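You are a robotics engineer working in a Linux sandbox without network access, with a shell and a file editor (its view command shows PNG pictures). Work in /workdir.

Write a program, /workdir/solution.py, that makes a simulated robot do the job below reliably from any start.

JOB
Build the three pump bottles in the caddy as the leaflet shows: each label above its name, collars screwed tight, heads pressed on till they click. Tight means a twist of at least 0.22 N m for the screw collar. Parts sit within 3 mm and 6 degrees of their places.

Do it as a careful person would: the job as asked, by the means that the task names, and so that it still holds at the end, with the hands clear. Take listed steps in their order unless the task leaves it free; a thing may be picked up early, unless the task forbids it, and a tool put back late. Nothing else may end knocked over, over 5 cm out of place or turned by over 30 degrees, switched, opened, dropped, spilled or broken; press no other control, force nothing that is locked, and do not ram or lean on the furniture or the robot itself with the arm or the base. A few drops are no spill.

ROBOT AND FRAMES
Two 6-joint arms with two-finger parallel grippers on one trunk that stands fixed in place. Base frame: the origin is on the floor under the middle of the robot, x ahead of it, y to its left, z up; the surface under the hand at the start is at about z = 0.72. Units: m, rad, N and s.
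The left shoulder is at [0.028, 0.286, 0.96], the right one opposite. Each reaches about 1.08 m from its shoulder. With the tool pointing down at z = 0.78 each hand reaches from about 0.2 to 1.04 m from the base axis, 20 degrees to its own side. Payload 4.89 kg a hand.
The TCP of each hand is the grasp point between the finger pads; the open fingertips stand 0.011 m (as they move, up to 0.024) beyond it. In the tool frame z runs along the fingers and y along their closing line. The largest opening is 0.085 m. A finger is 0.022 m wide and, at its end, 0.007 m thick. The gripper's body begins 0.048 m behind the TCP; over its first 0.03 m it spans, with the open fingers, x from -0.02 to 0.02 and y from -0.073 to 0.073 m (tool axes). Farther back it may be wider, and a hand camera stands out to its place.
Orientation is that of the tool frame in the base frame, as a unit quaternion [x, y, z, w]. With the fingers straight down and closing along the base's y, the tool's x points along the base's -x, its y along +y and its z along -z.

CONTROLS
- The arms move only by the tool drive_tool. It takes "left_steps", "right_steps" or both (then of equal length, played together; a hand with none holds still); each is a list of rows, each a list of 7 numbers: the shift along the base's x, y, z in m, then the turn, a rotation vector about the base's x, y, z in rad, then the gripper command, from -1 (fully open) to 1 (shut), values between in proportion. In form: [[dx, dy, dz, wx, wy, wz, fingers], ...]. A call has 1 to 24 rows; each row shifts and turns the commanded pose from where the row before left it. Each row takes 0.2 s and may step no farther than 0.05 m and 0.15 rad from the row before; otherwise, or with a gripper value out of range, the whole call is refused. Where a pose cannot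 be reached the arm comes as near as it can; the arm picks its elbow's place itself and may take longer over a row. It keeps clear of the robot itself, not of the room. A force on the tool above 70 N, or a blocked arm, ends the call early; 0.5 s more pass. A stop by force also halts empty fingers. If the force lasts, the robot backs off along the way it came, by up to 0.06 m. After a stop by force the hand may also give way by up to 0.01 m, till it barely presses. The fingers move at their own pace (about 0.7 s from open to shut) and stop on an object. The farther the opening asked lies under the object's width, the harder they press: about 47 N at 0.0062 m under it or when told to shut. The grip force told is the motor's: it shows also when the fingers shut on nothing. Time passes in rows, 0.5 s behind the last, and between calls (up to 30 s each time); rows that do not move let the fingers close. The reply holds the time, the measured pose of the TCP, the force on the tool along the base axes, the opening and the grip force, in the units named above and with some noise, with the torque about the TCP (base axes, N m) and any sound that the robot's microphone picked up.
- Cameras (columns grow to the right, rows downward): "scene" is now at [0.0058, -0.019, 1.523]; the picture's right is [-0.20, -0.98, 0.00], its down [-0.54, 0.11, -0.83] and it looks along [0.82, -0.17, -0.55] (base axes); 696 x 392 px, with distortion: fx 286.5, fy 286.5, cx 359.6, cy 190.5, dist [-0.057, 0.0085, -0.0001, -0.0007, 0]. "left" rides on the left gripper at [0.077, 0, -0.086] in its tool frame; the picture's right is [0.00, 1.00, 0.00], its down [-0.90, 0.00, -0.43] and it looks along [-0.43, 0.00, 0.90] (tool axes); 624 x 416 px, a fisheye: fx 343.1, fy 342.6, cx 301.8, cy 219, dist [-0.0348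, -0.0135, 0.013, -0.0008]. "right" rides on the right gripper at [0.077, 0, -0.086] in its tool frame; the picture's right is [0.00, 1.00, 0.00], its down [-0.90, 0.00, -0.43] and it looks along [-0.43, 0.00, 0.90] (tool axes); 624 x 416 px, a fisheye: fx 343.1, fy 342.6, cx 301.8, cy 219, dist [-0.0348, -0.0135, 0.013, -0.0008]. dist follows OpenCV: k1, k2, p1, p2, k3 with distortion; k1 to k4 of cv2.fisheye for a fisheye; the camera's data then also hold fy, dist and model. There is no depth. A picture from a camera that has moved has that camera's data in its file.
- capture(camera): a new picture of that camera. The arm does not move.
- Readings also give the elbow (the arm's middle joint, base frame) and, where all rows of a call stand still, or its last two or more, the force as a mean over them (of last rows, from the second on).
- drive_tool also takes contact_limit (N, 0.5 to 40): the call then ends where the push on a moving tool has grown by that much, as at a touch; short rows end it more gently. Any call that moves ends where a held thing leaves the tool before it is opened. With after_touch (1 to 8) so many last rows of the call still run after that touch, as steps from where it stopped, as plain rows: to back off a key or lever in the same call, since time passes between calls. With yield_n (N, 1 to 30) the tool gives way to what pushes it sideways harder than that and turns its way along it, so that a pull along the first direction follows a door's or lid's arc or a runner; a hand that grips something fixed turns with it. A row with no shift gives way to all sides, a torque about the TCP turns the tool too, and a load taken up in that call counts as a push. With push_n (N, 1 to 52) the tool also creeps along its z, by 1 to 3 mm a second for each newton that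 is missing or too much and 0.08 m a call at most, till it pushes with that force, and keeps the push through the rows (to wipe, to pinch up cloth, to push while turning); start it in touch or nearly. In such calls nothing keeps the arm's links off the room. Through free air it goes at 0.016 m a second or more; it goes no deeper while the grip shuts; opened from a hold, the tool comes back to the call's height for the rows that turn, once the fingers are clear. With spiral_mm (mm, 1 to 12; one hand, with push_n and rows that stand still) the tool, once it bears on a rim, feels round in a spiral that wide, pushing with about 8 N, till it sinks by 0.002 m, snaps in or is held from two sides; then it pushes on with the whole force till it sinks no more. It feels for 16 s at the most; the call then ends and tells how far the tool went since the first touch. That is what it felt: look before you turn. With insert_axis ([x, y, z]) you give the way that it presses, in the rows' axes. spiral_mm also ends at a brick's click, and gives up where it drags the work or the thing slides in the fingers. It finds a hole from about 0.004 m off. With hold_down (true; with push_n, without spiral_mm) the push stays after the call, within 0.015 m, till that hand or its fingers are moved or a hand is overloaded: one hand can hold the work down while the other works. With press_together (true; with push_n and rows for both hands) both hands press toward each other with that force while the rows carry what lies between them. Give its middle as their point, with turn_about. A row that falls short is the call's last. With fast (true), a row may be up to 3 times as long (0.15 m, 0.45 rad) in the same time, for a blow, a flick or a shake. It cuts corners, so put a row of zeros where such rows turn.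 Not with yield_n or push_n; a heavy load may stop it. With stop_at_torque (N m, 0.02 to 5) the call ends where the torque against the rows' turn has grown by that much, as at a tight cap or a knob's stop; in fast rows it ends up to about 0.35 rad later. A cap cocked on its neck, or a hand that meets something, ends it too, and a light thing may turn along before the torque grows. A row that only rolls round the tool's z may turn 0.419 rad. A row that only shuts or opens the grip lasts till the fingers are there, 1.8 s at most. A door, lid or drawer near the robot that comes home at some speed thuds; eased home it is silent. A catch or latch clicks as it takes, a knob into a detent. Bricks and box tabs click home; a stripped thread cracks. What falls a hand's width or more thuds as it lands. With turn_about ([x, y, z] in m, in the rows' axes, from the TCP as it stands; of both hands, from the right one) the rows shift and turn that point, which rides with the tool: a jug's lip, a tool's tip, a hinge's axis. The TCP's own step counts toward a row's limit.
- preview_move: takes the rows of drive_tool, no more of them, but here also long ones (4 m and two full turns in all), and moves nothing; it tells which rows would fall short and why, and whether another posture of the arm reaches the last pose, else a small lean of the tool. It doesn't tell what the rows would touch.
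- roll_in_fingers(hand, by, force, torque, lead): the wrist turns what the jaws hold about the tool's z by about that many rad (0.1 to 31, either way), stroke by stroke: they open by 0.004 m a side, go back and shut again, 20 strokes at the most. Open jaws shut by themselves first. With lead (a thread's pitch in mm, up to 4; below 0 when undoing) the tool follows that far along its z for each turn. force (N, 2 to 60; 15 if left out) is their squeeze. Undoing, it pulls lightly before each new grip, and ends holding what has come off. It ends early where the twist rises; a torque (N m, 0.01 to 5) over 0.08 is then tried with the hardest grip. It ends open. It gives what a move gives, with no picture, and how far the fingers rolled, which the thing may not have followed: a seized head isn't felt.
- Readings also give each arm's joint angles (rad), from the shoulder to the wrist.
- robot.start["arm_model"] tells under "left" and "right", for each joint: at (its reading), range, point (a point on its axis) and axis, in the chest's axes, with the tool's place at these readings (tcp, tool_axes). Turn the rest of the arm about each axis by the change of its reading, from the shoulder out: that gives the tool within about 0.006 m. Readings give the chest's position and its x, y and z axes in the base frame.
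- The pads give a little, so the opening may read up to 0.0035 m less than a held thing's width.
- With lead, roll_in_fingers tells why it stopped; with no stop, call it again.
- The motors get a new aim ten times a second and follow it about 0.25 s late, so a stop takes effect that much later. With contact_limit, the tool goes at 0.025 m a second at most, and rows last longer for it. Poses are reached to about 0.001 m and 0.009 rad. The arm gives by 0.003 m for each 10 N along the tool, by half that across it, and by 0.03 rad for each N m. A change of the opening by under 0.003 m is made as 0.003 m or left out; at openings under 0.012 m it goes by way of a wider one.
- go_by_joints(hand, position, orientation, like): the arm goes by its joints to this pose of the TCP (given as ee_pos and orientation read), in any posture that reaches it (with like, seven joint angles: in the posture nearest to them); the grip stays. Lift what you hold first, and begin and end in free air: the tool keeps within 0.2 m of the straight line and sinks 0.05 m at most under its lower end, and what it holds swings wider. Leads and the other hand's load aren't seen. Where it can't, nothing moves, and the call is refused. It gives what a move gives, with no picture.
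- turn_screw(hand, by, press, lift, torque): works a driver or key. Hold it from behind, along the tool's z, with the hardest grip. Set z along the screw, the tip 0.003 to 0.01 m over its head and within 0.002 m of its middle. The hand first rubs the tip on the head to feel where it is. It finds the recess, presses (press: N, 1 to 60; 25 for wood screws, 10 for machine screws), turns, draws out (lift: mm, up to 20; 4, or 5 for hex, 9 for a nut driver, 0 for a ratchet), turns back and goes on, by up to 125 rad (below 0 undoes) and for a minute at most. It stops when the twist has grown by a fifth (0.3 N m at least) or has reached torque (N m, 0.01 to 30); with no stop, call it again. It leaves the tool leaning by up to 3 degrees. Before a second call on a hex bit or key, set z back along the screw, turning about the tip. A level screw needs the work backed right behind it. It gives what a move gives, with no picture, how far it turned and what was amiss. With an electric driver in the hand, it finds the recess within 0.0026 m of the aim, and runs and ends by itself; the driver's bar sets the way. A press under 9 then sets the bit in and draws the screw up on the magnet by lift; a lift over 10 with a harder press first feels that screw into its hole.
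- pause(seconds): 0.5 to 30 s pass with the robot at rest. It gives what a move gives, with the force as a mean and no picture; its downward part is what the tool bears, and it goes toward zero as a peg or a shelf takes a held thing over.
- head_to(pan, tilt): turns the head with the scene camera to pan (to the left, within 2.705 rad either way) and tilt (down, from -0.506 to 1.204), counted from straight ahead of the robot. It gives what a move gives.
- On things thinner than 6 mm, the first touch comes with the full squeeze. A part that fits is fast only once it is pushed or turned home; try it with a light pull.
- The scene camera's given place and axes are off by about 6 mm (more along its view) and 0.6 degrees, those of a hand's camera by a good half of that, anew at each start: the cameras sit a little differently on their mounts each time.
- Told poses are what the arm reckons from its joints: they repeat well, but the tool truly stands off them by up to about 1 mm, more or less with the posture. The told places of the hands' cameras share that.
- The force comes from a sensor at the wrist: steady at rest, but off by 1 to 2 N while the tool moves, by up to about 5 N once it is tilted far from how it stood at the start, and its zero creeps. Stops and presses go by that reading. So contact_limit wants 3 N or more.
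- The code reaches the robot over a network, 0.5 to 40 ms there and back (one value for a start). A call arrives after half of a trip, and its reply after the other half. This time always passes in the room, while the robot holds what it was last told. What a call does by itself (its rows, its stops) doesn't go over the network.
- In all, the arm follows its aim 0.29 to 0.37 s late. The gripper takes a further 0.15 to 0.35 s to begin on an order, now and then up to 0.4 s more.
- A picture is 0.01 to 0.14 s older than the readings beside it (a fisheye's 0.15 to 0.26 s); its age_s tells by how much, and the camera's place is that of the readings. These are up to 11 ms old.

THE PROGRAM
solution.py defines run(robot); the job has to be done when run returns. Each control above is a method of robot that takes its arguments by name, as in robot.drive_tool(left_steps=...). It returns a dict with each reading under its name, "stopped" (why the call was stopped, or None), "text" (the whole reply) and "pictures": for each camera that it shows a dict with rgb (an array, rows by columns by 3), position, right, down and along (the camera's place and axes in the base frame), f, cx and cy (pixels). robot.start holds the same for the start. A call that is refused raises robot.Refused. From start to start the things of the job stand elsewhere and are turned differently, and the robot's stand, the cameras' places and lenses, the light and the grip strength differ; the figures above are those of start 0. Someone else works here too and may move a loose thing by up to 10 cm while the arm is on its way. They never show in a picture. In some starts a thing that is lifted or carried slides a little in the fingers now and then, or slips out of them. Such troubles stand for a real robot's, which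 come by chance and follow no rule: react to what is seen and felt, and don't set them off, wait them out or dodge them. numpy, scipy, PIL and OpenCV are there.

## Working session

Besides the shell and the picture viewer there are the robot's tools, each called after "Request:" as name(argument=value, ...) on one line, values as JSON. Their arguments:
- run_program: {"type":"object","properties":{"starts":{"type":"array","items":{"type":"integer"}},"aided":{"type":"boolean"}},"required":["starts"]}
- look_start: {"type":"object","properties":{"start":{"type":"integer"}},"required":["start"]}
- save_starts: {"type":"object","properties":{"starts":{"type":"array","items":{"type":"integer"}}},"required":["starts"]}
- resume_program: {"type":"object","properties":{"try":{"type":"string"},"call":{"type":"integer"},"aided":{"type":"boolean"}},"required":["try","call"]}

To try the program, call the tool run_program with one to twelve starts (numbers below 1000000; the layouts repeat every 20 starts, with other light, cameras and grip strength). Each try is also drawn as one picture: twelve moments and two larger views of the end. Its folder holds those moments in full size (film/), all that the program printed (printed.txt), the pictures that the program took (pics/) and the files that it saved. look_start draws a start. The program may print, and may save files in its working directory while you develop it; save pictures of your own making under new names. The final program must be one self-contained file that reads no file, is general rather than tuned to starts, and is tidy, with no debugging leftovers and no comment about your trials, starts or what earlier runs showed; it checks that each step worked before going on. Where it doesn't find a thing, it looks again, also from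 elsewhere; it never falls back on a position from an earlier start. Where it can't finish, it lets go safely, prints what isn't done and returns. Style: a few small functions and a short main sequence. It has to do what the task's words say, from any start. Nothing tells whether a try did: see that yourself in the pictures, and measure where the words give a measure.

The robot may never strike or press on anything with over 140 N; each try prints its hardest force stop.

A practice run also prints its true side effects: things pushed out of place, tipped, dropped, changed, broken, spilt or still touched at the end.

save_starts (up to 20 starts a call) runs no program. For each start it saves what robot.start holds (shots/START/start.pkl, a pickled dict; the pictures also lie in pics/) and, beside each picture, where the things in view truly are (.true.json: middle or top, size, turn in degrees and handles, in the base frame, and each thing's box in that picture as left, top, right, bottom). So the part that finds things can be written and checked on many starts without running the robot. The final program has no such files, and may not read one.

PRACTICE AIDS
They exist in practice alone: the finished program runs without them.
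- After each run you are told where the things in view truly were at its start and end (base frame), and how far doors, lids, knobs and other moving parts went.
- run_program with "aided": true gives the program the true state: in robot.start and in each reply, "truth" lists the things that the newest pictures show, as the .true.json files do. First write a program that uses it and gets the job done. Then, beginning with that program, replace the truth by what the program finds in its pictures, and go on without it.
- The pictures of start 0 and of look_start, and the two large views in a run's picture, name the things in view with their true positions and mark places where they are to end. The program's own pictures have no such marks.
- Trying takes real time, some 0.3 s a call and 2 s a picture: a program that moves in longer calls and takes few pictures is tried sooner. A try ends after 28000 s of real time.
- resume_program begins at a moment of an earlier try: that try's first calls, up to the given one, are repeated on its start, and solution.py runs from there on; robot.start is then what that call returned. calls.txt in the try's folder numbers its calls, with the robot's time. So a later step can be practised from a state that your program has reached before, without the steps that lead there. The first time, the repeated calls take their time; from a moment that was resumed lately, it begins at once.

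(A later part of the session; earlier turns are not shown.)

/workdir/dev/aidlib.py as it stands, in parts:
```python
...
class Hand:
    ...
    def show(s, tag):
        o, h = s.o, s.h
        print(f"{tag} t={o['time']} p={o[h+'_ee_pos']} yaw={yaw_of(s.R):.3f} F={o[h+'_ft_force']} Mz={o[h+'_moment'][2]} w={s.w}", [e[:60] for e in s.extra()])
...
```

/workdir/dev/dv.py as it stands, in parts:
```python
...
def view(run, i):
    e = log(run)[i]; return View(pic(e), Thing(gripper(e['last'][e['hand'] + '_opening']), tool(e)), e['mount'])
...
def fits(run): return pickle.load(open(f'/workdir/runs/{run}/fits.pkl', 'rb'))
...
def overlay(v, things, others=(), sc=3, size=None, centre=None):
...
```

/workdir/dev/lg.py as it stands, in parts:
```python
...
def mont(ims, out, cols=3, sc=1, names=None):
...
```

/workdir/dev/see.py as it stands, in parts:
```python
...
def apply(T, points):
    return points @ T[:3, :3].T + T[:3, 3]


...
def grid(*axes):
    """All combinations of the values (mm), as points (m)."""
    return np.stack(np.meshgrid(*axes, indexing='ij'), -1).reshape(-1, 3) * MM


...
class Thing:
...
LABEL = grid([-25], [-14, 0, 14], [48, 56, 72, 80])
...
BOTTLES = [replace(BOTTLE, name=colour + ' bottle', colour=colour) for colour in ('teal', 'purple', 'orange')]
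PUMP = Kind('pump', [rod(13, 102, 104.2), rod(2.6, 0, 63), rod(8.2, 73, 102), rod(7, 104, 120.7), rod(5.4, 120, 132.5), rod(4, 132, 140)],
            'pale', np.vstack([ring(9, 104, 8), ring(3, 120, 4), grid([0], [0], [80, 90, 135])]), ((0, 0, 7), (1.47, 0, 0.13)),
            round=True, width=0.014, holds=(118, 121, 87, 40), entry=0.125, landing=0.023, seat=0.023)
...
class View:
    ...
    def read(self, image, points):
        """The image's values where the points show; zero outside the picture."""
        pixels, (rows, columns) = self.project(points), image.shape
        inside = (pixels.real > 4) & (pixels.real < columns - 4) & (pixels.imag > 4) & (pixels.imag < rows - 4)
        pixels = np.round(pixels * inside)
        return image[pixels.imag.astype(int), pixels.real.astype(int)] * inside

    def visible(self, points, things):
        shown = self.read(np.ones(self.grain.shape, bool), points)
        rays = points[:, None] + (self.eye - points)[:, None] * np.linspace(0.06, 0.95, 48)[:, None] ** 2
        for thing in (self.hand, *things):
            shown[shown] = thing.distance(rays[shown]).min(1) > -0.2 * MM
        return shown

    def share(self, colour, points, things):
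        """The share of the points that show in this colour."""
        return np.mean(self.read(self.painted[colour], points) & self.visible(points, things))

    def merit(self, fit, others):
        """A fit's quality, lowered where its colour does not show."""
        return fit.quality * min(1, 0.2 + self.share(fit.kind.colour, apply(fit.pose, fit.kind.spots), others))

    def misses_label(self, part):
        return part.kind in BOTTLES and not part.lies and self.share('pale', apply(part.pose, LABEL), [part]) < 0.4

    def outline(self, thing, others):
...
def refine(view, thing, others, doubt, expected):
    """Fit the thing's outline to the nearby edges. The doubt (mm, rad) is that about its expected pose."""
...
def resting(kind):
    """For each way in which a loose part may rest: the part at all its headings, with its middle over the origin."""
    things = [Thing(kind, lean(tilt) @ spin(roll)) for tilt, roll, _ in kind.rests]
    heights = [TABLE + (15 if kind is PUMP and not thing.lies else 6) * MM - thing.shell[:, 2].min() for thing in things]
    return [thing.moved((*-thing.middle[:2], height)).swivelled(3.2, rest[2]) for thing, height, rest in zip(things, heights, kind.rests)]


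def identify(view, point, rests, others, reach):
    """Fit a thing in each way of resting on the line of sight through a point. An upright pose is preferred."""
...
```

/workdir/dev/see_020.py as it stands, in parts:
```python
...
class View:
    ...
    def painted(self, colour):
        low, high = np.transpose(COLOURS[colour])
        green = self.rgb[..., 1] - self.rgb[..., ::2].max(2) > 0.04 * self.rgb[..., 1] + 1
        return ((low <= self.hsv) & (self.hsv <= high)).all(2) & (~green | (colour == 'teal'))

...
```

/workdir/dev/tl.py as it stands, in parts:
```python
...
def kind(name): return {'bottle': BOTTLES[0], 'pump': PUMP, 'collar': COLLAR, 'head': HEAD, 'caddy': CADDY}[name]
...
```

```bash
cd /workdir; cat dev/act.py
```

```text
# ---------------------------------------------------------------- hands

DOWN = pose(turn=(0, np.pi, 0))
WIDE = 0.085
SLACK = 0.011           # how much wider than a part the fingers open
SKY = TABLE + 0.19      # nothing of the job stands this high
LEANS = (0, 0.25, 0.45, 0.65, 0.8, 0.88, 0.96)


@cache
def body(opening):
    return Kind('hand', gripper(opening).blocks + [CAMERA])


def rows_between(start, goal, stride, swing=0.14, laps=0):
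    """Even steps from one pose to another, which never wind the wrist through a half turn."""
    a, b = (np.r_[T[:3, 3], yaw_of(T), turn_of(spin(-yaw_of(T)) @ T)] for T in (start, goal))
    a[3] += 2 * np.pi * laps
    count = 1 + int(max(norm((b - a)[:3]) / stride, (abs(b[3] - a[3]) + norm((b - a)[4:])) / swing))
    path = [pose(x[:3]) @ spin(x[3]) @ pose(turn=x[4:]) for x in np.linspace(a, b, count + 1)]
    return [[*(q - p)[:3, 3], *turn_of(q @ inv(p))] for p, q in zip(path, path[1:])]


def lowest(T, load=None):
    """The height of the lowest point of a hand in this pose and of its load."""
    return min(apply(T, shell)[:, 2].min() for shell in (body(0).shell, *([load.shell] if load else [])))


def raised(T, load=None):
    return up(max(0, SKY - lowest(T, load))) @ T


class Hand:
    def __init__(self, robot, name):
        self.robot, self.name, self.reply = robot, name, robot.start
        self.side = 1 if name == 'left' else -1
        self.home = pose((0.5, 0.44 * self.side, TABLE + 0.3))
        self.mount, self.fingers = np.eye(4), WIDE
        self.load = None      # the part in the fingers, in the hand's frame
        self.way = None       # how that part was taken
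        self.outlet = None    # the pose through which the hand has to leave
        self.other = None

    def reading(self, key):
        return self.reply[f'{self.name}_{key}']

    @property
    def pose(self):
        return pose(self.reading('ee_pos'), Rotation.from_quat(self.reading('orientation')).as_rotvec()) @ DOWN

    def wrist(self, T):
        """The middles of the wrist's joints when the hand has this pose."""
        middle = apply(T, 0.242 * UP)
        x, y = middle[:2] - (0.06, 0.42 * self.side)
        outward = apply(spin(np.arctan2(y, x) + self.side * np.arcsin(0.134 / max(np.hypot(x, y), 0.134))), [0, self.side, 0])
        back = 0.1 * self.side * unit(np.cross(T[:3, 2], outward))
        return middle + np.array([0 * back, back, back + 0.064 * outward, back + 0.128 * outward])

    def steps(self, rows):
        return {self.name + '_steps': [[*map(float, row), 1 - 2 * self.fingers / WIDE] for row in rows]}

    def rows_to(self, goal, stride, swing=0.14):
        joints = self.reading('joint angles')
        laps = round((self.side * (joints[6] - joints[0]) - yaw_of(self.pose)) / (2 * np.pi))
        return rows_between(self.pose, goal, stride, swing, laps)

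    def reaches(self, *goals):
        """Whether the arm gets through these poses with some reach to spare."""
        self.other.park()
        goals = [pose((0.02, 0, 0)) @ goal for goal in goals]
        rows = self.rows_to(goals[0], 1, 1.5) + [row for a, b in zip(goals, goals[1:]) for row in rows_between(a, b, 1, 1.5)]
        return 'fall short' not in self.robot.preview_move(**self.steps(rows))['text']

    def drive(self, rows, **options):
        """Play the rows. Tells whether a touch ended them."""
        for first in range(0, len(rows), 24):
            self.reply = self.robot.drive_tool(**self.steps(rows[first:first + 24]), **options)
            if self.reply['stopped'] and 'as much as was asked' not in self.reply['stopped']:
                raise Trouble(self.reply['stopped'])
            if self.reply['stopped']:
                return True
        return False

    def move(self, goal, within=0.8 * MM):
        for _ in range(3):
            if norm((goal - self.pose)[:3, 3]) > within or norm(turn_of(goal @ inv(self.pose))) > 0.012:
                self.drive(self.rows_to(goal, 0.04))
        if norm((goal - self.pose)[:3, 3]) > within + 2 * MM or norm(turn_of(goal @ inv(self.pose))) > 0.03:
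            raise Trouble(f'the {self.name} hand falls short of its goal')

    def feel(self, goal, force=6, stride=4 * MM):
        """Go slowly to the goal, or till something is touched. Tells whether it was."""
        return self.drive(self.rows_to(goal, stride), contact_limit=force)

    def rise(self):
        if self.outlet is not None and self.outlet[2, 3] > self.pose[2, 3] + 2 * MM:
            self.drive(self.rows_to(self.outlet, 0.025))
        self.outlet = None
        if raised(self.pose, self.load)[2, 3] > self.pose[2, 3] + 2 * MM:
            self.drive(self.rows_to(raised(self.pose, self.load), 0.025))

    def park(self):
        self.rise()
        self.move(self.home, 5 * MM)

    def travel(self, goal):
        """Go over the top of everything to the goal, or to above it where it lies lower."""
        self.other.park()
        self.rise()
        self.move(raised(goal, self.load), 2 * MM)

    def approach(self, goal):
        """Go slowly to a goal in free air."""
        if norm((goal - self.pose)[:3, 3]) > 3 * MM and self.feel(goal, stride=5 * MM):
            raise Trouble(f'something is in the way of the {self.name} hand')

    def descend(self, goal):
        self.move(up(max(0, self.pose[2, 3] - goal[2, 3])) @ goal, 1.5 * MM)
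        self.approach(goal)

    def enter(self, outlet):
        self.travel(outlet)
        self.approach(outlet)
        self.outlet = outlet

    def set_fingers(self, opening):
        self.fingers = min(opening, WIDE)
        self.drive([np.zeros(6)])

    def clasp(self, narrowest, widest):
        self.set_fingers(0)
        if not narrowest - 4 * MM < self.reading('opening') < widest + 4 * MM:
            raise Trouble(f'the {self.name} hand has not closed on its part')

    def release(self):
        self.load = None
        self.set_fingers(self.reading('opening') + SLACK)

    def let_go(self):
        """Put back what the hand still holds, and lift it clear."""
        self.reply = self.robot.pause(seconds=1)
        if self.load and self.reading('opening') > 3 * MM:
            self.enter(self.way.outlet)
            self.feel(up(-3 * MM) @ self.way.grip)
        if self.fingers == 0:
            self.release()
        self.rise()

    def look(self):
        self.reply = self.robot.pause(seconds=0.5)
        picture = self.robot.capture(camera=self.name)['pictures'][self.name]
        return View(picture, Thing(gripper(self.reading('opening')), self.pose), self.mount)

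    def look_at(self, point, distance, yaw=0, leaning=0):
        for more in LEANS[:4]:
            goal = pose(point) @ spin(yaw) @ lean(leaning + more) @ pose(distance * np.array([-0.31, 0, 0.95]) - [-0.077, 0, 0.086])
            if self.reaches(raised(goal)):
                self.rise()
                self.fingers = WIDE
                self.travel(goal)
                return self.look()
        raise Trouble(f'the {self.name} hand cannot look there')

    def see_load(self, view, others):
        """Where the held part is now: it may have slid or turned in the fingers."""
        kind, part = self.load.kind, Thing(self.load.kind, self.pose @ self.load.pose)
        if kind is HEAD:
            guesses = part.swivelled(0.6, 0.04)
        else:
            guesses = part.swivelled(0.09 if tilt_of(self.way.part.pose) > 0.1 else 0, 0.02, self.pose[:3, 1])
        shifts = grid(span(2, 1), span(2.1, 0.7), np.arange(-6, 30 if kind in BOTTLES else 8)) * -1 @ part.pose[:3, :3].T
        fit = track(view, guesses, others, shifts, (1, 1, 9 if kind in BOTTLES else 2, 0.01, 0.02, 0.3))
        if fit.quality < FAINT:
            raise Trouble(f'the {kind.name} is not seen in the fingers')
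        return fit


# ---------------------------------------------------------------- the table

CADDY_LOOKOUTS = ((0.7, 0), (0.7, 0.1), (0.7, -0.15), (0.8, -0.05), (0.62, 0.02), (0.62, -0.15))
LOOKOUTS = (    # spots to look at, ahead of the caddy and to one side of it, and the hand's yaw and lean
    (0.06, 0.24, 0, 0), (0.04, 0.22, 0, 0.45), (-0.1, 0.14, 0, 0), (0.14, 0.06, 0, 0), (0.06, 0.24, 1.2, 0.1),
    (0.06, 0.16, -1.2, 0.1), (-0.02, 0.42, 0, 0), (-0.1, -0.16, 0, 0), (0.08, -0.22, 0, 0))


def in_turn(choices, first):
    return choices[first % len(choices):] + choices[:first % len(choices)]


class Bench:
    """What is known of the things on the table."""

    def __init__(self, robot):
        self.robot, self.hands = robot, [Hand(robot, 'left'), Hand(robot, 'right')]
        self.hands[0].other, self.hands[1].other = self.hands[::-1]
        self.caddy, self.order = None, BOTTLES
        self.built = [[], [], []]                # the kinds that are home in each pocket
        self.play = [np.eye(4)] * 3              # how each bottle stands within its pocket
        self.loose = []

    def place(self, slot, height=0):
        return self.caddy.pose @ pose((0, POCKETS[slot] * MM, height)) @ self.play[slot]

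    def stack(self, slot):
        return [Thing(kind, self.place(slot, kind.seat)) for kind in self.built[slot]]

    def fixed(self):
        return [self.caddy] + [thing for slot in range(3) for thing in self.stack(slot)]

    def around(self, part):
        others = [thing for thing in self.loose if thing.kind is not part.kind or norm(thing.middle - part.middle) > 0.02]
        return [Thing(BACKDROP, self.caddy.pose), *self.fixed(), *others]

    def hands_for(self, point):
        """The hands, the handier one first: near the caddy the one that is there already."""
        if norm((point - self.caddy.middle)[:2]) < 0.1:
            return sorted(self.hands, key=lambda hand: norm(hand.pose[:2, 3] - point[:2]))
        return self.hands if point[1] > self.caddy.middle[1] else self.hands[::-1]

    def look_at(self, point, *how):
        return self.hands_for(point)[0].look_at(point, *how)

    def find_caddy(self, attempt):
        caddy = Thing(joined(self.fixed()).kind if self.caddy else CADDY, up(TABLE))
        for x, y in in_turn(CADDY_LOOKOUTS, attempt):
            fits = search(self.hands[y < 0].look_at((x, y, TABLE), 0.44), [caddy.swivelled(0.55, 0.05)], [])
            if fits:
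                self.caddy = Thing(CADDY, upright(fits[0].pose, TABLE))
                return
        raise Trouble('the caddy is not seen')

    def locate(self, view, slot, others):
        """Fit the caddy with all that is in it anew, and then the bottle in one pocket."""
        fit = track(view, [joined(self.fixed())], others, grid(span(6, 1), span(6, 1), [0]), (3, 3, 0.5, 0.002, 0.002, 0.03))
        if fit.quality < FAINT:
            raise Trouble('the caddy is not where it was')
        self.caddy = Thing(CADDY, upright(fit.pose, TABLE))
        if self.built[slot]:
            others = [*others, self.caddy, *(thing for other in {0, 1, 2} - {slot} for thing in self.stack(other))]
            self.settle(slot, track(view, [joined(self.stack(slot))], others, grid(span(3, 1), span(3, 1), [0]), (2, 2, 0.3, 0.002, 0.002, 0.05)))

    def settle(self, slot, bottle):
        if bottle.quality < FAINT:
            raise Trouble('a bottle is not in its pocket any more')
        self.play[slot] = self.play[slot] @ inv(self.place(slot)) @ upright(bottle.pose, TABLE)

    def survey(self, side, lookout, wanted=None):
        """Look at one side of the caddy and take stock of the loose things. The wanted kind may also have fallen over."""
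        x, y, yaw, leaning = lookout
        spot = apply(self.caddy.pose, [x, side * y, 0])
        view = self.look_at(spot, 0.42, side * yaw, leaning)
        unseen, self.loose = [thing for thing in self.loose if norm((thing.middle - spot)[:2]) > 0.2], []
        for kind in (RACK, *BOTTLES, PUMP, COLLAR, HEAD):
            count = (1 if kind in (RACK, *BOTTLES) else 3) - sum(kind in kinds for kinds in self.built)
            rests = [Thing(RACK, up(TABLE)).swivelled(0.55, 0.05)] if kind is RACK else resting(kind)
            others = [Thing(BACKDROP, self.caddy.pose), *self.fixed(), *self.loose]
            fits = search(view, rests[:1], others) if count else []
            if kind is wanted and len(fits) < count:
                fits += search(view, rests, others)
            self.loose += distinct(fits + [thing for thing in unseen if thing.kind is kind], 20 * MM)[:count]

    def examine(self, part, reach, yaw=0, leaning=0.3):
        """How a loose part rests, seen from close by; for a standing bottle from the side that shows its label."""
        others = self.around(part)
        for side in (yaw, 1.4, -1.4, 2.6):
            view = self.look_at(part.middle, 0.22, side, leaning)
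            seen = identify(view, part.middle, resting(part.kind), others, reach)
            while seen.quality > 0.4 and not fits_between(seen.shell, others, -1 * MM) and norm(seen.middle - part.middle) < 0.02:
                seen = seen.moved(unit(view.eye - seen.middle) * MM)
            if not view.misses_label(seen):
                return seen if seen.quality > 0.4 else None

    def find(self, kind, attempt):
        """The loose parts of this kind, one by one, looked for from ever other places."""
        side = -1 if kind in (PUMP, HEAD) else 1
        for lookout in in_turn(LOOKOUTS, attempt // 2):
            self.survey(side, lookout, kind)
            for part in in_turn([thing for thing in self.loose if thing.kind is kind] or [None], attempt // 2):
                seen = part and self.examine(part, 8, side * lookout[2], max(lookout[3], 0.3))
                if seen:
                    yield seen

    def inspect(self, slot, kind, height, attempt=0):
        """The part of this kind that stands at this height over a pocket, if it is there."""
        part = Thing(kind, self.place(slot, height))
        view = self.look_at(part.middle, 0.2, (0, 0.3, -0.3)[attempt % 3], 0.4)
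        self.locate(view, slot, [part])
        guesses = Thing(kind, self.place(slot, height)).swivelled(3.2 if kind is HEAD else 0 if kind.round else 0.07, 0.06)
        fit = track(view, guesses, self.fixed(), grid(span(2, 1), span(2, 1), span(8, 1)), (1, 1, 5, 0.02, 0.02, 0.3))
        return fit if fit.quality > FAINT else None

    def sits(self, slot, part, highest):
        """Whether a part that was seen stands over its pocket, with its foot between its seat and this height."""
        miss = inv(self.place(slot)) @ part.pose
        return norm(miss[:2, 3]) < 2.5 * MM and part.kind.seat - 2 * MM < miss[2, 3] < highest + 2 * MM and tilt_of(miss) < 0.08

    def let_go(self):
        for hand in self.hands:
            hand.let_go()


# ---------------------------------------------------------------- planning a move

@dataclass
class Way:
    """A way to move a part. Its poses are those of the hand."""
    part: Thing
    grip: np.ndarray
    width: float                # of the part between the fingers
    aside: np.ndarray           # the hand's lean when it sets the part aside, or None if the part goes to its place
    cost: float
    outlet: np.ndarray = None   # where the hand is clear of what stands near the part
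    end: np.ndarray = None

    @property
    def load(self):
        return Thing(self.part.kind, inv(self.grip) @ self.part.pose)


def fits_between(points, things, margin):
    """Whether the points keep this far from all the things."""
    for thing in things:
        near = ((points > thing.shell.min(0) - abs(margin)) & (points < thing.shell.max(0) + abs(margin))).all(1)
        if near.any() and thing.distance(points[near]).min() < margin:
            return False
    return True


def swept(shell, path):
    """The points that a shell passes along straight lines through these poses."""
    shifts = np.vstack([np.linspace(a[:3, 3], b[:3, 3], 2 + int(norm((b - a)[:3, 3]) / 0.008)) for a, b in zip(path, path[1:])])
    return (shell @ path[0][:3, :3].T + shifts[:, None]).reshape(-1, 3)


def has_room(hand, width, path, things):
    shell = body(round(width + SLACK, 3)).shell
    things = [*things, Thing(ARM, hand.other.home)]
    return (lowest(path[0]) > TABLE - 1 * MM and fits_between(hand.wrist(path[0]), things, 0.055)
            and fits_between(apply(path[0], shell), things, 1 * MM) and fits_between(swept(shell, path), things, 1 * MM))


def grips(part):
    """The level poses of a hand that pinch a part well inside the pads, each with the width between them."""
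    holds = apply(part.pose, grid([0], [0], part.kind.holds))
    floor = max(holds[0, 2] - 13 * MM, part.shell[:, 2].min() + 0.5 * MM)
    for hold, turn, leaning in product(holds if part.lies else holds[:1], span(3.2, np.pi / 12)[1:], np.union1d(LEANS, np.negative(LEANS))):
        pads = pose((*hold[:2], floor + (2 + 7 * np.cos(leaning) + 11 * abs(np.sin(leaning))) * MM))
        grip = pads @ spin(heading_of(part.pose) + turn) @ lean(leaning) @ up(0.016)
        x, y, z = apply(inv(grip), part.shell).T
        inset = np.minimum(11 * MM - np.abs(x), z + 23 * MM)
        between, held = y[inset > -1.5 * MM], y[inset > 2 * MM]
        if len(held) and np.ptp(between) < min(np.ptp(held) + 1.5 * MM, WIDE - SLACK):
            yield grip @ pose((0, (between.min() + between.max()) / 2, 0)), np.ptp(between)


def ways(part):
    """Ways to take a part to its place; failing that to stand it up, to turn it on its side or to get it into the open."""
    kind, tilt = part.kind, tilt_of(part.pose)
    for grip, width in grips(part):
        held, leaning = inv(part.pose) @ grip, lean_of(grip)
        square = abs(width / kind.width - 1) < 0.15 and abs(held[2, 1]) < 0.13
        askew = 0 if kind.round else abs(yaw_of(held))
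        cost = 0.25 * abs(yaw_of(grip))
        if square and tilt_of(held) < 0.85 and askew < 0.55 and (kind is PUMP or not part.lies):
            yield Way(part, grip, width, None, cost + abs(lean_of(held) - kind.leaning) + (lean_of(held) < -0.1) + 0.5 * askew)
        for swing in (0, (tilt if tilt < 2.2 else FRONT) * -np.sign(leaning)) if square and kind is not PUMP else (0,):
            way = Way(part, grip, width, lean(leaning + swing), cost + 10 + abs(leaning) + 2 * (not square) + (leaning + swing < -0.1))
            rest = Thing(kind, way.aside @ way.load.pose)
            way.cost += 10 * tilt_of(rest.pose) + 200 * (rest.middle[2] - lowest(way.aside, way.load))
            if abs(leaning + swing) < 0.97 and (tilt_of(rest.pose) < tilt - 0.3 if swing else part.lies or kind is not PUMP):
                yield way


def free_ends(bench, hand, way, things):
    """Poses of the hand that set its part down on free table in front of the caddy; a lying part points sideways."""
    rest = Thing(way.part.kind, way.aside @ way.load.pose)
    for y, yaw in product((0.08, 0.2, -0.05), (0, 0.8, -0.8, 1.6, -1.6)):
        spot = bench.caddy.pose @ pose((-0.14, hand.side * y, 0)) @ spin(yaw + hand.side * FRONT * rest.lies - heading_of(rest.pose))
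        end = spot @ pose((*-rest.middle[:2], -lowest(way.aside, way.load))) @ way.aside
        if fits_between(apply(end, way.load.shell), things, 0.025):
            yield end


def plan(bench, part, slot):
    """The plainest way to move a part for which a hand has room and reach, and that hand."""
    things, seated = bench.around(part), part.middle[2] > TABLE + 0.058
    options = list(ways(part))
    for rank, way in sorted(product((0, 1), options), key=lambda option: 3 * option[0] + option[1].cost):
        hand = bench.hands_for(part.middle)[rank]
        way.outlet = up(0.17) @ way.grip if seated else way.grip @ up(0.09 / max(abs(np.sin(lean_of(way.grip))), 0.53))
        path = [way.grip, way.outlet, raised(way.outlet, way.load)]
        if not (has_room(hand, way.width, path, [part, *things]) and (seated or fits_between(swept(way.load.shell, path), things, -3 * MM))
                and hand.reaches(path[2], *path)):
            continue
        turn = spin(-yaw_of(inv(way.load.pose)) * part.kind.round)
        ends = [bench.place(slot, part.kind.landing) @ turn @ inv(way.load.pose)] if way.aside is None else free_ends(bench, hand, way, things)
        for way.end in ends:
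            if has_room(hand, way.width, [way.end, raised(way.end)], things) and hand.reaches(path[2], raised(way.end, way.load), way.end):
                return hand, way


# ---------------------------------------------------------------- steps

def pick(bench, hand, way):
    def follow(seen):
        return pose(seen.middle) @ spin(yaw_of(seen.pose @ inv(way.part.pose))) @ pose(-way.part.middle) @ way.grip

    kind, others, outward = way.part.kind, bench.around(way.part), unit((way.outlet - way.grip)[:3, 3])
    hand.fingers = way.width + SLACK
    hand.enter(way.outlet)
    hand.approach(pose(0.06 * outward) @ way.grip)
    part = relocate(hand.look(), way.part, others, 6)
    if part.quality < FAINT:
        raise Trouble(f'the {kind.name} is not where it was')
    hand.move(pose(0.06 * outward) @ follow(part))
    blocked = hand.feel(follow(part), stride=5 * MM)
    closer = relocate(hand.look(), part, others, 4)
    part = closer if closer.quality > FAINT else part
    shortfall = (hand.pose - follow(part))[:3, 3] @ outward
    if shortfall > 8 * MM:
        raise Trouble(f'the fingers do not get down round the {kind.name}')
    hand.move(pose((shortfall + blocked * MM) * outward) @ follow(part))
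    hand.clasp(way.width if way.aside is None else min(way.width, kind.width) - 2 * MM, way.width)
    held = inv(hand.pose) @ part.pose
    hand.load = Thing(kind, held @ spin(yaw_of(inv(held)) * kind.round))
    hand.outlet = hand.pose @ inv(way.grip) @ way.outlet
    hand.way = replace(way, grip=hand.pose, outlet=hand.outlet)


def set_aside(bench, hand):
    """Set the held part down on the table, and see how it has come to rest."""
    hand.travel(hand.way.end)
    hand.feel(up(-8 * MM) @ hand.way.end, 4)
    part = Thing(hand.load.kind, hand.pose @ hand.load.pose)
    hand.release()
    return bench.examine(part.moved(UP * (TABLE - part.shell[:, 2].min())), 24)


def fetch(bench, parts, slot):
    """Take one of the parts in a grip that suits its place. One that rests awkwardly is first set aside in a better way."""
    for part in parts:
        for _ in range(5):
            hand, way = (part and plan(bench, part, slot)) or (None, None)
            if not hand:
                break
            pick(bench, hand, way)
            if way.aside is None:
                return hand
            bench.loose = [thing for thing in bench.loose if thing in bench.around(part)]
            part = set_aside(bench, hand)
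    raise Trouble('no such part is seen that a hand could take')


def aim(bench, hand, slot):
    """From one look: the hand's pose that would set the foot of its load on the table under its place."""
    view = hand.look()
    part = hand.see_load(view, bench.fixed())
    bench.locate(view, slot, [part])
    return bench.place(slot) @ inv(part.pose) @ hand.pose


def put(bench, hand, slot):
    """Lower the held part till it rests at its place."""
    kind = hand.load.kind
    hand.travel(bench.place(slot) @ inv(hand.load.pose))
    base = aim(bench, hand, slot)
    for _ in range(3):
        hand.descend(up(kind.entry + 0.01) @ base)
        for _ in range(3):
            base = aim(bench, hand, slot)
            miss = inv(hand.pose) @ up(kind.entry + 0.01) @ base
            hand.move(hand.pose @ miss)
            if norm(miss[:3, 3]) < 1.5 * MM and norm(turn_of(miss)) < 0.03:
                break
        for _ in range(3):
            hand.feel(up(kind.landing - 6 * MM) @ base, *((3, 2 * MM) if kind is HEAD else ()))
            if hand.pose[2, 3] < base[2, 3] + kind.landing + 2 * MM:
                return
        base = aim(bench, hand, slot)
        if hand.pose[2, 3] < base[2, 3] + kind.landing + 2 * MM:
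            return
        hand.drive(hand.rows_to(up(base[2, 3] + kind.entry + 0.01 - hand.pose[2, 3]) @ hand.pose, 0.01))
    raise Trouble(f'the {kind.name} does not go into its place')


def bring(bench, slot, kind, attempt):
    """Fetch a part and set it on its place. One that is there already but sits badly is set anew."""
    seen = attempt and bench.inspect(slot, kind, kind.landing, attempt)
    if not seen or not bench.sits(slot, seen, kind.landing):
        hand = fetch(bench, [seen] if seen else bench.find(kind, attempt), slot)
        put(bench, hand, slot)
        if kind is HEAD:
            hand.feel(up(-0.022) @ hand.pose, 28, 1 * MM)
        hand.release()
        seen = bench.inspect(slot, kind, kind.landing)
    if not seen or not bench.sits(slot, seen, kind.landing):
        raise Trouble(f'the {kind.name} does not sit at its place')
    if kind in BOTTLES:
        bench.settle(slot, seen)


def stand_over(bench, slot, part):
    """Bring a hand that reaches there upright over a pocket, its fingers open for the topmost part."""
    for hand in bench.hands_for(part.middle):
        if hand.reaches(raised(bench.place(slot))):
            hand.fingers = part.kind.width + SLACK
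            hand.travel(bench.place(slot))
            bench.locate(hand.look(), slot, [part])
            return hand
    raise Trouble('neither hand reaches over the pocket')


def twist(hand, torque):
    """Turn the gripped collar clockwise in small steps till it bears this torque, and then centre its bottle."""
    start, zero = yaw_of(hand.pose), hand.reading('moment')[2]
    while hand.reading('moment')[2] - zero < torque:
        if start - yaw_of(hand.pose) > 0.7:
            raise Trouble('the collar is still loose')
        hand.drive([[0, 0, 0, 0, 0, -0.004 if hand.reading('moment')[2] - zero > 0.08 else -0.008]])
    hand.drive([[0, 0, 0, 0, 0, 0.03]] * 2)


def tighten(bench, slot, attempt):
    hand = stand_over(bench, slot, Thing(COLLAR, bench.place(slot, COLLAR.landing)))
    hand.descend(bench.place(slot, COLLAR.landing + 0.025))
    hand.reply = bench.robot.roll_in_fingers(hand=hand.name, by=22, force=7, torque=0.08, lead=3)
    hand.move(bench.place(slot, COLLAR.seat + 0.026))
    hand.clasp(COLLAR.width, COLLAR.width)
    twist(hand, 0.36)
    hand.release()
    seen = bench.inspect(slot, COLLAR, COLLAR.seat, attempt)
    if not seen or not bench.sits(slot, seen, COLLAR.seat):
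        raise Trouble('the collar is not screwed down')


def press(bench, slot, attempt):
    hand = stand_over(bench, slot, Thing(HEAD, bench.place(slot, HEAD.landing)))
    home = bench.place(slot, HEAD.seat + 0.0427)    # the shut fingertips lie on a head that is home
    hand.set_fingers(0)
    hand.descend(up(0.013) @ home)
    if not hand.feel(up(-5 * MM) @ home, 5, 3 * MM):
        raise Trouble('no head is felt on the pump')
    hand.drive([np.zeros(6)] * 15, push_n=48)
    if 'snap' not in hand.reply['text'] and hand.pose[2, 3] > home[2, 3] + 1.5 * MM:
        raise Trouble('the head has not clicked')
    hand.rise()


def point_spout(bench, slot, attempt):
    for _ in range(5):
        seen = bench.inspect(slot, HEAD, HEAD.seat, attempt)
        if not seen or not bench.sits(slot, seen, HEAD.seat):
            raise Trouble('the head is not home')
        askew = yaw_of(inv(bench.caddy.pose) @ seen.pose)
        if abs(askew) < 0.06:
            return
        hand = stand_over(bench, slot, seen)
        across = askew - np.pi * round(askew / np.pi)
        start = upright(bench.place(slot, HEAD.seat + 0.026)) @ spin(across - yaw_of(bench.play[slot]))
        end = start @ spin(-np.clip(askew, -1.2, 1.2))
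        hand.descend(start)
        hand.clasp(HEAD.width, HEAD.width)
        hand.drive(hand.rows_to(end @ spin(-0.06 * np.sign(askew)), 1, 0.03))    # past the bottle's play in its pocket
        hand.move(end)
        hand.release()
    raise Trouble('the spout does not point to the front')


def get_ready(bench, attempt):
    """Find the caddy, calibrate both cameras on it, read its strips and take stock of the pump board."""
    bench.find_caddy(attempt)
    for hand in bench.hands:
        top = apply(bench.caddy.pose, [0, 0.03 * hand.side, 0.045])
        hand.mount = np.eye(4)
        views = [hand.look_at(top, 0.29, yaw * hand.side) for yaw in (1.5, -1.5, 0)] + [hand.look_at(top, 0.22, 0, 0.65)]
        hand.mount, caddy = calibrate(views, bench.caddy)
        bench.caddy = Thing(CADDY, upright(caddy.pose, TABLE))
    bench.order = bottle_order(views[-1], caddy)
    bench.survey(-1, LOOKOUTS[0])


def persist(bench, step, *arguments):
    """Do a step; after trouble let go, find the caddy again and try anew."""
    for attempt in range(TRIES):
        try:
            if attempt:
                bench.let_go()
            if attempt > 1 and step is not get_ready:
                bench.find_caddy(attempt - 2)
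            return step(bench, *arguments, attempt)
        except (Trouble, bench.robot.Refused) as trouble:
            print(f'{step.__name__}: {trouble}')
    raise Trouble(f'gave up after {TRIES} tries')


def build(bench):
    persist(bench, get_ready)
    for kinds, finish in ((bench.order, []), ([PUMP] * 3, []), ([COLLAR] * 3, [tighten]), ([HEAD] * 3, [press, point_spout])):
        for slot, kind in enumerate(kinds):
            persist(bench, bring, slot, kind)
            for step in finish:
                persist(bench, step, slot)
            bench.built[slot].append(kind)


def run(robot):
    bench = Bench(robot)
    for stage in (lambda: build(bench), bench.let_go, *(hand.park for hand in bench.hands)):
        try:
            stage()
        except (Trouble, robot.Refused) as trouble:
            print(trouble)
    for bottle, built in zip(bench.order, bench.built):
        missing = [kind.name for kind in (bottle, PUMP, COLLAR, HEAD)[len(built):]]
        print(f'{bottle.name}:', 'not done: ' + ', '.join(missing) if missing else 'built')
```

```bash
cd /workdir; cat dev/rec.py dev/build.sh dev/dv.py dev/t4.py dev/ev.py dev/x2.py
```

```text
# ======== development recorder (not part of the final program)
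import pickle, sys, time, traceback
LOG, FITS, EV = [], [], open('ev.txt', 'w', buffering=1)
def _stack(): return [f.name for f in traceback.extract_stack()[:-2] if f.name not in ('<lambda>', '<genexpr>', '<listcomp>', '<module>', 'run', '_run', '_run_code', '_run_module_as_main', 'build', 'persist', 'wrapped', 'call', 'track', 'identify')][-5:]
class _Robot:
    def __init__(s, r): s._r, s.start, s.Refused, s.n, s.t, s.truth = r, r.start, r.Refused, 0, 0, None
    def __getattr__(s, name):
        def call(**kw):
            o = getattr(s._r, name)(**kw); s.n += 1; s.t = o.get('time', s.t)
            if name == 'capture': s.truth = o.get('truth')
            elif name != 'pause':
                h = kw.get('hand') or ('left' if 'left_steps' in kw else 'right')
                extra = [l[:110] for l in o['text'].split('\n') if not l.startswith(('time', 'left_', 'right_', 'chest', 'head pan', 'left joints', 'right joints'))]
                print(s.n, s.t, '/'.join(_stack()[-3:]), h[0], len(kw.get(h + '_steps', [])), o.get(h + '_ee_pos'), o.get(h + '_opening'), o.get(h + '_ft_force'), (o.get(h + '_moment') or [0] * 3)[2], extra or '', file=EV)
            return o
        return call
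_look = Hand.look
def look(self):
    v = _look(self); p = dict(v.lens); p['png'] = cv2.imencode('.png', p.pop('rgb'))[1]; v.index = len(LOG)
    LOG.append(dict(tag='/'.join(_stack()), call=self.robot.n, hand=self.name, pic=p, mount=self.mount, last={k: x for k, x in self.reply.items() if k not in ('pictures', 'truth')}, truth=self.robot.truth))
    print(self.robot.n, 'PIC', v.index, LOG[-1]['tag'], file=EV)
    return v
Hand.look = look
def _spy(f):
    def wrapped(view, *a, **k):
        t0 = time.process_time(); r = f(view, *a, **k)
        for t in (r if isinstance(r, list) else [r]):
            FITS.append(dict(pic=view.index, fn=f.__name__, by=_stack()[-1], kind=t.kind.name, pose=t.pose, q=t.quality))
            print('      fit', view.index, f.__name__, _stack()[-1], t.kind.name, (t.pose[:3, 3] * 1e3).round(1), 'yaw %.1f tilt %.1f q %.2f  %.1fs' % (np.degrees(yaw_of(t.pose)), np.degrees(tilt_of(t.pose)), t.quality, time.process_time() - t0), file=EV)
        return r
    return wrapped
_track, _identify = _spy(track), _spy(identify)
track0, identify0 = track, identify
def track(*a, **k): return (track0 if sys._getframe(1).f_code.co_name in ('identify', 'relocate') else _track)(*a, **k)
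def identify(*a, **k): return (_identify if sys._getframe(1).f_code.co_name == 'find' else identify0)(*a, **k)
search, relocate = _spy(search), _spy(relocate)
def _init(self, *a): Exception.__init__(self, *a); print('TROUBLE', a, '/'.join(_stack()), file=EV)
Trouble.__init__ = _init
_persist, STATES = persist, []
def persist(bench, step, *a):
    STATES.append(dict(call=bench.robot.n, step=step.__name__, args=[getattr(x, 'name', x) for x in a], mounts=[h.mount for h in bench.hands], caddy=bench.caddy and bench.caddy.pose, play=list(bench.play), built=[[k.name for k in b] for b in bench.built]))
    print('STEP', bench.robot.n, step.__name__, STATES[-1]['args'], file=EV)
    return _persist(bench, step, *a)
_run = run
def run(robot):
    try: _run(_Robot(robot))
    finally: pickle.dump(LOG, open('log.pkl', 'wb')); pickle.dump((FITS, STATES), open('fits.pkl', 'wb'))
#!/bin/bash
cd /workdir/dev; cat see.py act.py > prog.py
if [ "$1" = dev ]; then cat prog.py rec.py $2 > ../solution.py; else cp prog.py ../solution.py; fi
python -m py_compile ../solution.py && wc -l ../solution.py
import sys; sys.path.insert(0, '/workdir/dev')
from lg import *
from prog import *
import time
np.set_printoptions(precision=2, suppress=True, linewidth=170)
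def tool(e):
    h = e['hand']; return pose(e['last'][h + '_ee_pos'], Rotation.from_quat(e['last'][h + '_orientation']).as_rotvec()) @ DOWN
def view(run, i):
    e = log(run)[i]; return View(pic(e), Thing(gripper(e['last'][e['hand'] + '_opening']), tool(e)), e['mount'])
@functools.lru_cache(50)
def fits(run): return pickle.load(open(f'/workdir/runs/{run}/fits.pkl', 'rb'))
KINDS = {k.name: k for k in (CADDY, RACK, PUMP, COLLAR, HEAD, *BOTTLES)}
NAMES = {'bottle':'refill bottle','pump':'dip tube pump','collar':'screw collar','head':'pump head','caddy':'shower caddy'}
HEIGHT = {'bottle': .113, 'pump': .14, 'collar': .018, 'head': .019, 'caddy': .045}
def truths(e, name):
    out = []
    for t in e['truth'] or []:
        if t.get('name') == NAMES[name] and 'size' in t:
            T = pose([*t['centre'][:2], (t['foot_top_z'][0] + t['foot_top_z'][1] + 2 * t['centre'][2]) / 4 - HEIGHT[name] / 2], [0, 0, np.radians(t['yaw'] + 90)])
            if name == 'head': T = T @ pose([0.012, 0, 0])
            out.append((T, t))
    return out
def overlay(v, things, others=(), sc=3, size=None, centre=None):
    im = cv2.resize(v.lens['rgb'], None, fx=sc, fy=sc, interpolation=cv2.INTER_CUBIC); allp = []
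    for t in things:
        P, n = v.outline(t, [o for o in others if o is not t]); px = (v.project(apply(t.pose, P)) + 0.5 + 0.5j) * sc; allp += list(px)
        for q in px: cv2.circle(im, (int(q.real), int(q.imag)), 1 if sc > 1 else 0, (255, 0, 0), -1)
    if size:
        c = centre * sc if centre is not None else np.mean(allp) if allp else 0j
        im = cv2.getRectSubPix(im, (size, size), (float(c.real), float(c.imag)))
    return im[::-1, ::-1]
if __name__ == '__main__':   # dv.py scale cols run:pic[:kindfilter] ...
    ims, names = [], []
    for a in sys.argv[3:]:
        run, i, *k = a.split(':'); i = int(i); v = view(run, i)
        ts = [Thing(KINDS[f['kind']], f['pose']) for f in fits(run)[0] if f['pic'] == i and k and k[0] in f['kind']]
        ims.append(overlay(v, ts[-3:], sc=2, size=400) if k and ts else v.lens['rgb'][::-1, ::-1]); names.append(a[4:])
    mont(ims, '/workdir/pics/m.png', int(sys.argv[2]), float(sys.argv[1]), names)
from dv import *
import glob, os
# close looks on logged parts
runs = [os.path.basename(d) for d in sorted(glob.glob('/workdir/runs/020_*'))][int(sys.argv[1])::2]
for run in runs:
    out=[]
    for i, e in enumerate(log(run)):
        if e['tag'].endswith('find/look_at'):
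            f = [f for f in fits(run)[0] if f['pic'] == i]
            if not f: continue
            f=f[-1]; K = KINDS[f['kind']]; v = view(run, i); t0 = time.time()
            r = identify(v, Thing(K, f['pose']).middle, resting(K), [], 8); name = K.name.split()[-1]
            tt=truths(e, name)
            if not tt: continue
            T, t = min(tt, key=lambda t: norm(t[0][:3, 3] - r.pose[:3, 3]))
            dy=0 if K.round else (np.degrees(yaw_of(r.pose) - yaw_of(T))+180)%360-180
            err=(r.pose - T)[:3, 3] * 1e3
            bad = abs(dy)>6 or abs(np.degrees(tilt_of(r.pose))-(t.get('tilt') or 0))>8 or r.quality<.45 or v.misses_label(r) or norm(err)>6
            print('BAD' if bad else 'ok', run[4:], i, name, err.round(1), 'yaw %.0f tilt %.0f/%d q %.2f (was %.2f) %.1fs' % (dy, np.degrees(tilt_of(r.pose)), t.get('tilt') or 0, r.quality, f['q'], time.time() - t0), v.misses_label(r))
import sys, re
run, pat = sys.argv[1], sys.argv[2]
b, a = (int(x) for x in (sys.argv[3:5] or (8, 0)))
L = open(f'/workdir/runs/{run}/ev.txt').read().split('\n')
last = -1
for i, l in enumerate(L):
    if re.search(pat, l):
        lo = max(last + 1, i - b)
        if lo > last + 1: print('--')
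        for x in L[lo:i + a + 1]: print(re.sub(r""""(left|right) joints allow[^"]*",? ?|_run_module_as_main.|_run_code.""", "", x).replace("the force on the tool changed by as much as was asked", "touch")[:210])
        last = i + a

def run(robot):
    robot = _Robot(robot); bench = Bench(robot); out = open('out.txt', 'w', buffering=1)
    rng = np.random.default_rng(int(abs(robot.start['pictures']['scene']['position'][0]) * 1e7))
    def truth():
        return [t for t in robot._r.capture(camera='scene')['truth'] if 'size' in t and t['name'] in ('pump head', 'screw collar', 'dip tube pump', 'refill bottle')]
    def drop(kind, part, slot):
        hand, grip, turn = plan(bench, part, slot)
        pick(bench, hand, part, grip)
        top = raised(hand.pose, hand.load); end = raised(bench.place(slot) @ turn @ inv(hand.load.pose), hand.load)
        rows = hand.rows_to(top, 0.025) + rows_between(top, end, 0.04)
        n = int(rng.integers(4, len(rows)))
        wob = rng.normal(size=3) * 0.3
        hand.drive(rows[:n - 1] + rows_between(np.eye(4), pose(turn=wob), 1))
        at = hand.pose[:3, 3]
        hand.release(); hand.rise()
        print('drop', kind.name, at.round(3), n, len(rows), file=out)
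    try:
        persist(bench, get_ready)
        for slot, kind in enumerate(bench.order[:2]):
            persist(bench, bring, slot, kind); bench.built[slot].append(kind)
        bench.survey(1, *LOOKOUTS[0])
        todo = [t for t in bench.loose if t.kind in BOTTLES] + [t for t in bench.loose if t.kind is PUMP][:2] + [t for t in bench.loose if t.kind in (COLLAR, HEAD)]
        for part in todo:
            try:
                drop(part.kind, part, int(rng.integers(0, 3)) if part.kind not in BOTTLES else 2)
            except (Trouble, robot.Refused) as e:
                print('trouble', part.kind.name, e, file=out); bench.let_go()
            bench.loose = [t for t in bench.loose if t is not part]
        for hand in bench.hands: hand.park()
        T = truth()
        for t in T: print(t['name'], t['centre'], t['yaw'], t.get('tilt'), file=out)
        print('caddy', bench.caddy.pose[:3, 3].round(3), file=out)
        for x, y in ((0.06, 0.24), (0.06, -0.24), (0.08, 0.02), (-0.1, 0.12), (-0.1, -0.12)):
            spot = apply(bench.caddy.pose, np.array([x, y, 0])); bench.hands_for(spot)[0].look_at(spot, 0.42, 0, 0)
        for t in T:
            if (t.get('tilt') or 0) > 15:
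                try: bench.hands_for(np.array(t['centre']))[0].look_at(np.array(t['centre']), 0.22, 0, 0.3)
                except Trouble: pass
    finally:
        pickle.dump(LOG, open('log.pkl', 'wb')); pickle.dump((FITS, STATES), open('fits.pkl', 'wb'))
```

```bash
cd /workdir/dev; python - <<'E'
import re
s=open('see.py').read()
s=s.replace('''        """A fit's quality, lowered where its colour does not show."""
        return fit.quality * min(1, 0.2 + self.share(fit.kind.colour, apply(fit.pose, fit.kind.spots), others))

    def misses_label(self, part):
        return part.kind in BOTTLES and not part.lies and self.share('pale', apply(part.pose, LABEL), [part]) < 0.4
''','''        """A fit's quality, lowered where its colour or its label does not show."""
        share = self.share(self.painted[fit.kind.colour], apply(fit.pose, fit.kind.spots), others)
        return fit.quality * min(1, 0.2 + share) * (0.85 if self.misses_label(fit) else 1)

    def misses_label(self, part):
        return part.kind in BOTTLES and not part.lies and self.share(~self.painted[part.kind.colour], apply(part.pose, LABEL), [part]) < 0.4
''')
s=s.replace('''    def share(self, colour, points, things):
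        """The share of the points that show in this colour."""
        return np.mean(self.read(self.painted[colour], points) & self.visible(points, things))''','''    def share(self, mask, points, things):
        """The share of the points that show within the mask."""
        return np.mean(self.read(mask, points) & self.visible(points, things))''')
s=s.replace("grid([0], [0], [80, 90, 135])","grid([0], [0], [90, 135])")
open('see.py','w').write(s)
E
grep -n "spots" see_020.py | head; grep -n "^PUMP" -A2 see_020.py; ./build.sh; export OMP_NUM_THREADS=1 OPENBLAS_NUM_THREADS=1; (python t4.py 0 > /tmp/a0.txt & python t4.py 1 > /tmp/a1.txt; wait); cat /tmp/a0.txt /tmp/a1.txt | grep -c ^ok; cat /tmp/a0.txt /tmp/a1.txt | grep BAD;  cat /tmp/a0.txt /tmp/a1.txt | grep pump | awk '{for(i=1;i<=NF;i++) if($i=="q") print $(i+1)}' | sort | tr '\n' ' '
```

```text
149:    spots: np.ndarray = None    # points that show its colour
269:        spots = apply(thing.pose, thing.kind.spots)
270:        return min(1, 0.2 + np.mean(self.read(self.painted(thing.kind.colour), spots) & self.visible(spots, others)))
305:    doubt, pivot = np.array(doubt) * ([MM] * 3 + [1] * 3), up(thing.kind.spots[:, 2].mean())
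363:        spots = apply(rest, kind.spots)
364:        likely = places[view.read(painted, places[:, None] + spots[[0, -1]]).any(1)]
365:        likely = likely[view.read(painted, likely[:, None] + spots).mean(1) > 0.7]
366:        tiles = np.round(likely / max(0.04, np.ptp(spots) / 2))
210:PUMP = Kind('pump', [rod(13, 102, 104.2), rod(2.6, 0, 63), rod(8.2, 73, 102), rod(7, 104, 120.7), rod(5.4, 120, 132.5), rod(4, 132, 140)],
211-            'pale', np.vstack([ring(9, 104, 8), ring(3, 120, 4), ring(0, 135, 1)]),
212-            round=True, width=0.014, ledge=0.105, entry=0.125, landing=0.023, seat=0.023)
1084 ../solution.py
142
BAD start11 47 pump [ 1.9 -0.4 -1.3] yaw 0 tilt 0/0 q 0.45 (was 0.51) 0.8s False
BAD start14 48 pump [ 0.9 -2.7 -1.4] yaw 0 tilt 0/0 q 0.39 (was 0.55) 0.8s False
BAD start20 49 pump [ 1.2  2.1 -0.5] yaw 0 tilt 0/0 q 0.41 (was 0.50) 0.7s False
BAD start39 33 pump [ 2.5 -0.3 -2.5] yaw 0 tilt 0/0 q 0.45 (was 0.51) 0.8s False
BAD start39 40 pump [ 1.  -0.8 -1. ] yaw 0 tilt 0/0 q 0.43 (was 0.52) 0.8s False
BAD start39 50 pump [ 1.  -0.2 -0.4] yaw 0 tilt 0/0 q 0.42 (was 0.52) 0.8s False
BAD start21 58 pump [0.8 1.  0.1] yaw 0 tilt 0/0 q 0.42 (was 0.53) 0.8s False
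0.39 0.41 0.42 0.42 0.43 0.45 0.45 0.46 0.46 0.47 0.48 0.48 0.48 0.48 0.48 0.49 0.49 0.50 0.50 0.50 0.50 0.51 0.51 0.51 0.51 0.52 0.52 0.52 0.52 0.53 0.53 0.54 0.55 0.55 0.56 0.56 0.56 
```

```bash
cd /workdir/dev; export OMP_NUM_THREADS=1 OPENBLAS_NUM_THREADS=1; cat > /tmp/q.py <<'E'
import sys; sys.path.insert(0,'/workdir/dev')
from dv import *
ims=[]
for run,i in (('020_start14',48),('020_start20',49),('020_start39',50),('020_start21',58)):
    f=[f for f in fits(run)[0] if f['pic']==i][-1]; v=view(run,i)
    r=identify(v,Thing(PUMP,f['pose']).middle,resting(PUMP),[],8)
    sp=apply(r.pose,PUMP.spots)
    print(v.read(v.painted['pale'],sp).astype(int), v.read(v.hsv[...,1],sp), r.quality, refine(v,r,[],(4,4,5,.01,.01,.15),r.pose).quality)
    ims.append(overlay(v,[r],sc=2,size=400))
mont(ims,'/workdir/pics/m.png',4,0.8,['']*4)
E
python /tmp/q.py
```

```text
[1 1 1 1 1 1 0 1 0 0 1 1 1 1] [0.16 0.17 0.21 0.2  0.16 0.31 0.33 0.24 0.33 0.34 0.31 0.3  0.2  0.27] 0.3885902283374626 0.403367610113322
[1 1 1 1 1 1 1 1 1 1 1 1 1 1] [0.15 0.21 0.18 0.17 0.15 0.13 0.12 0.14 0.19 0.23 0.17 0.15 0.15 0.14] 0.4114398861316117 0.4151937559665568
[1 1 1 1 1 1 1 1 1 1 1 1 1 1] [0.13 0.18 0.11 0.1  0.09 0.09 0.09 0.1  0.13 0.2  0.16 0.11 0.09 0.12] 0.4166068111216766 0.4204406807989409
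[1 1 1 1 1 1 1 1 1 1 1 1 1 1] [0.24 0.22 0.16 0.17 0.17 0.18 0.2  0.23 0.28 0.26 0.26 0.28 0.17 0.2 ] 0.4160517384906505 0.4202506113638764
```

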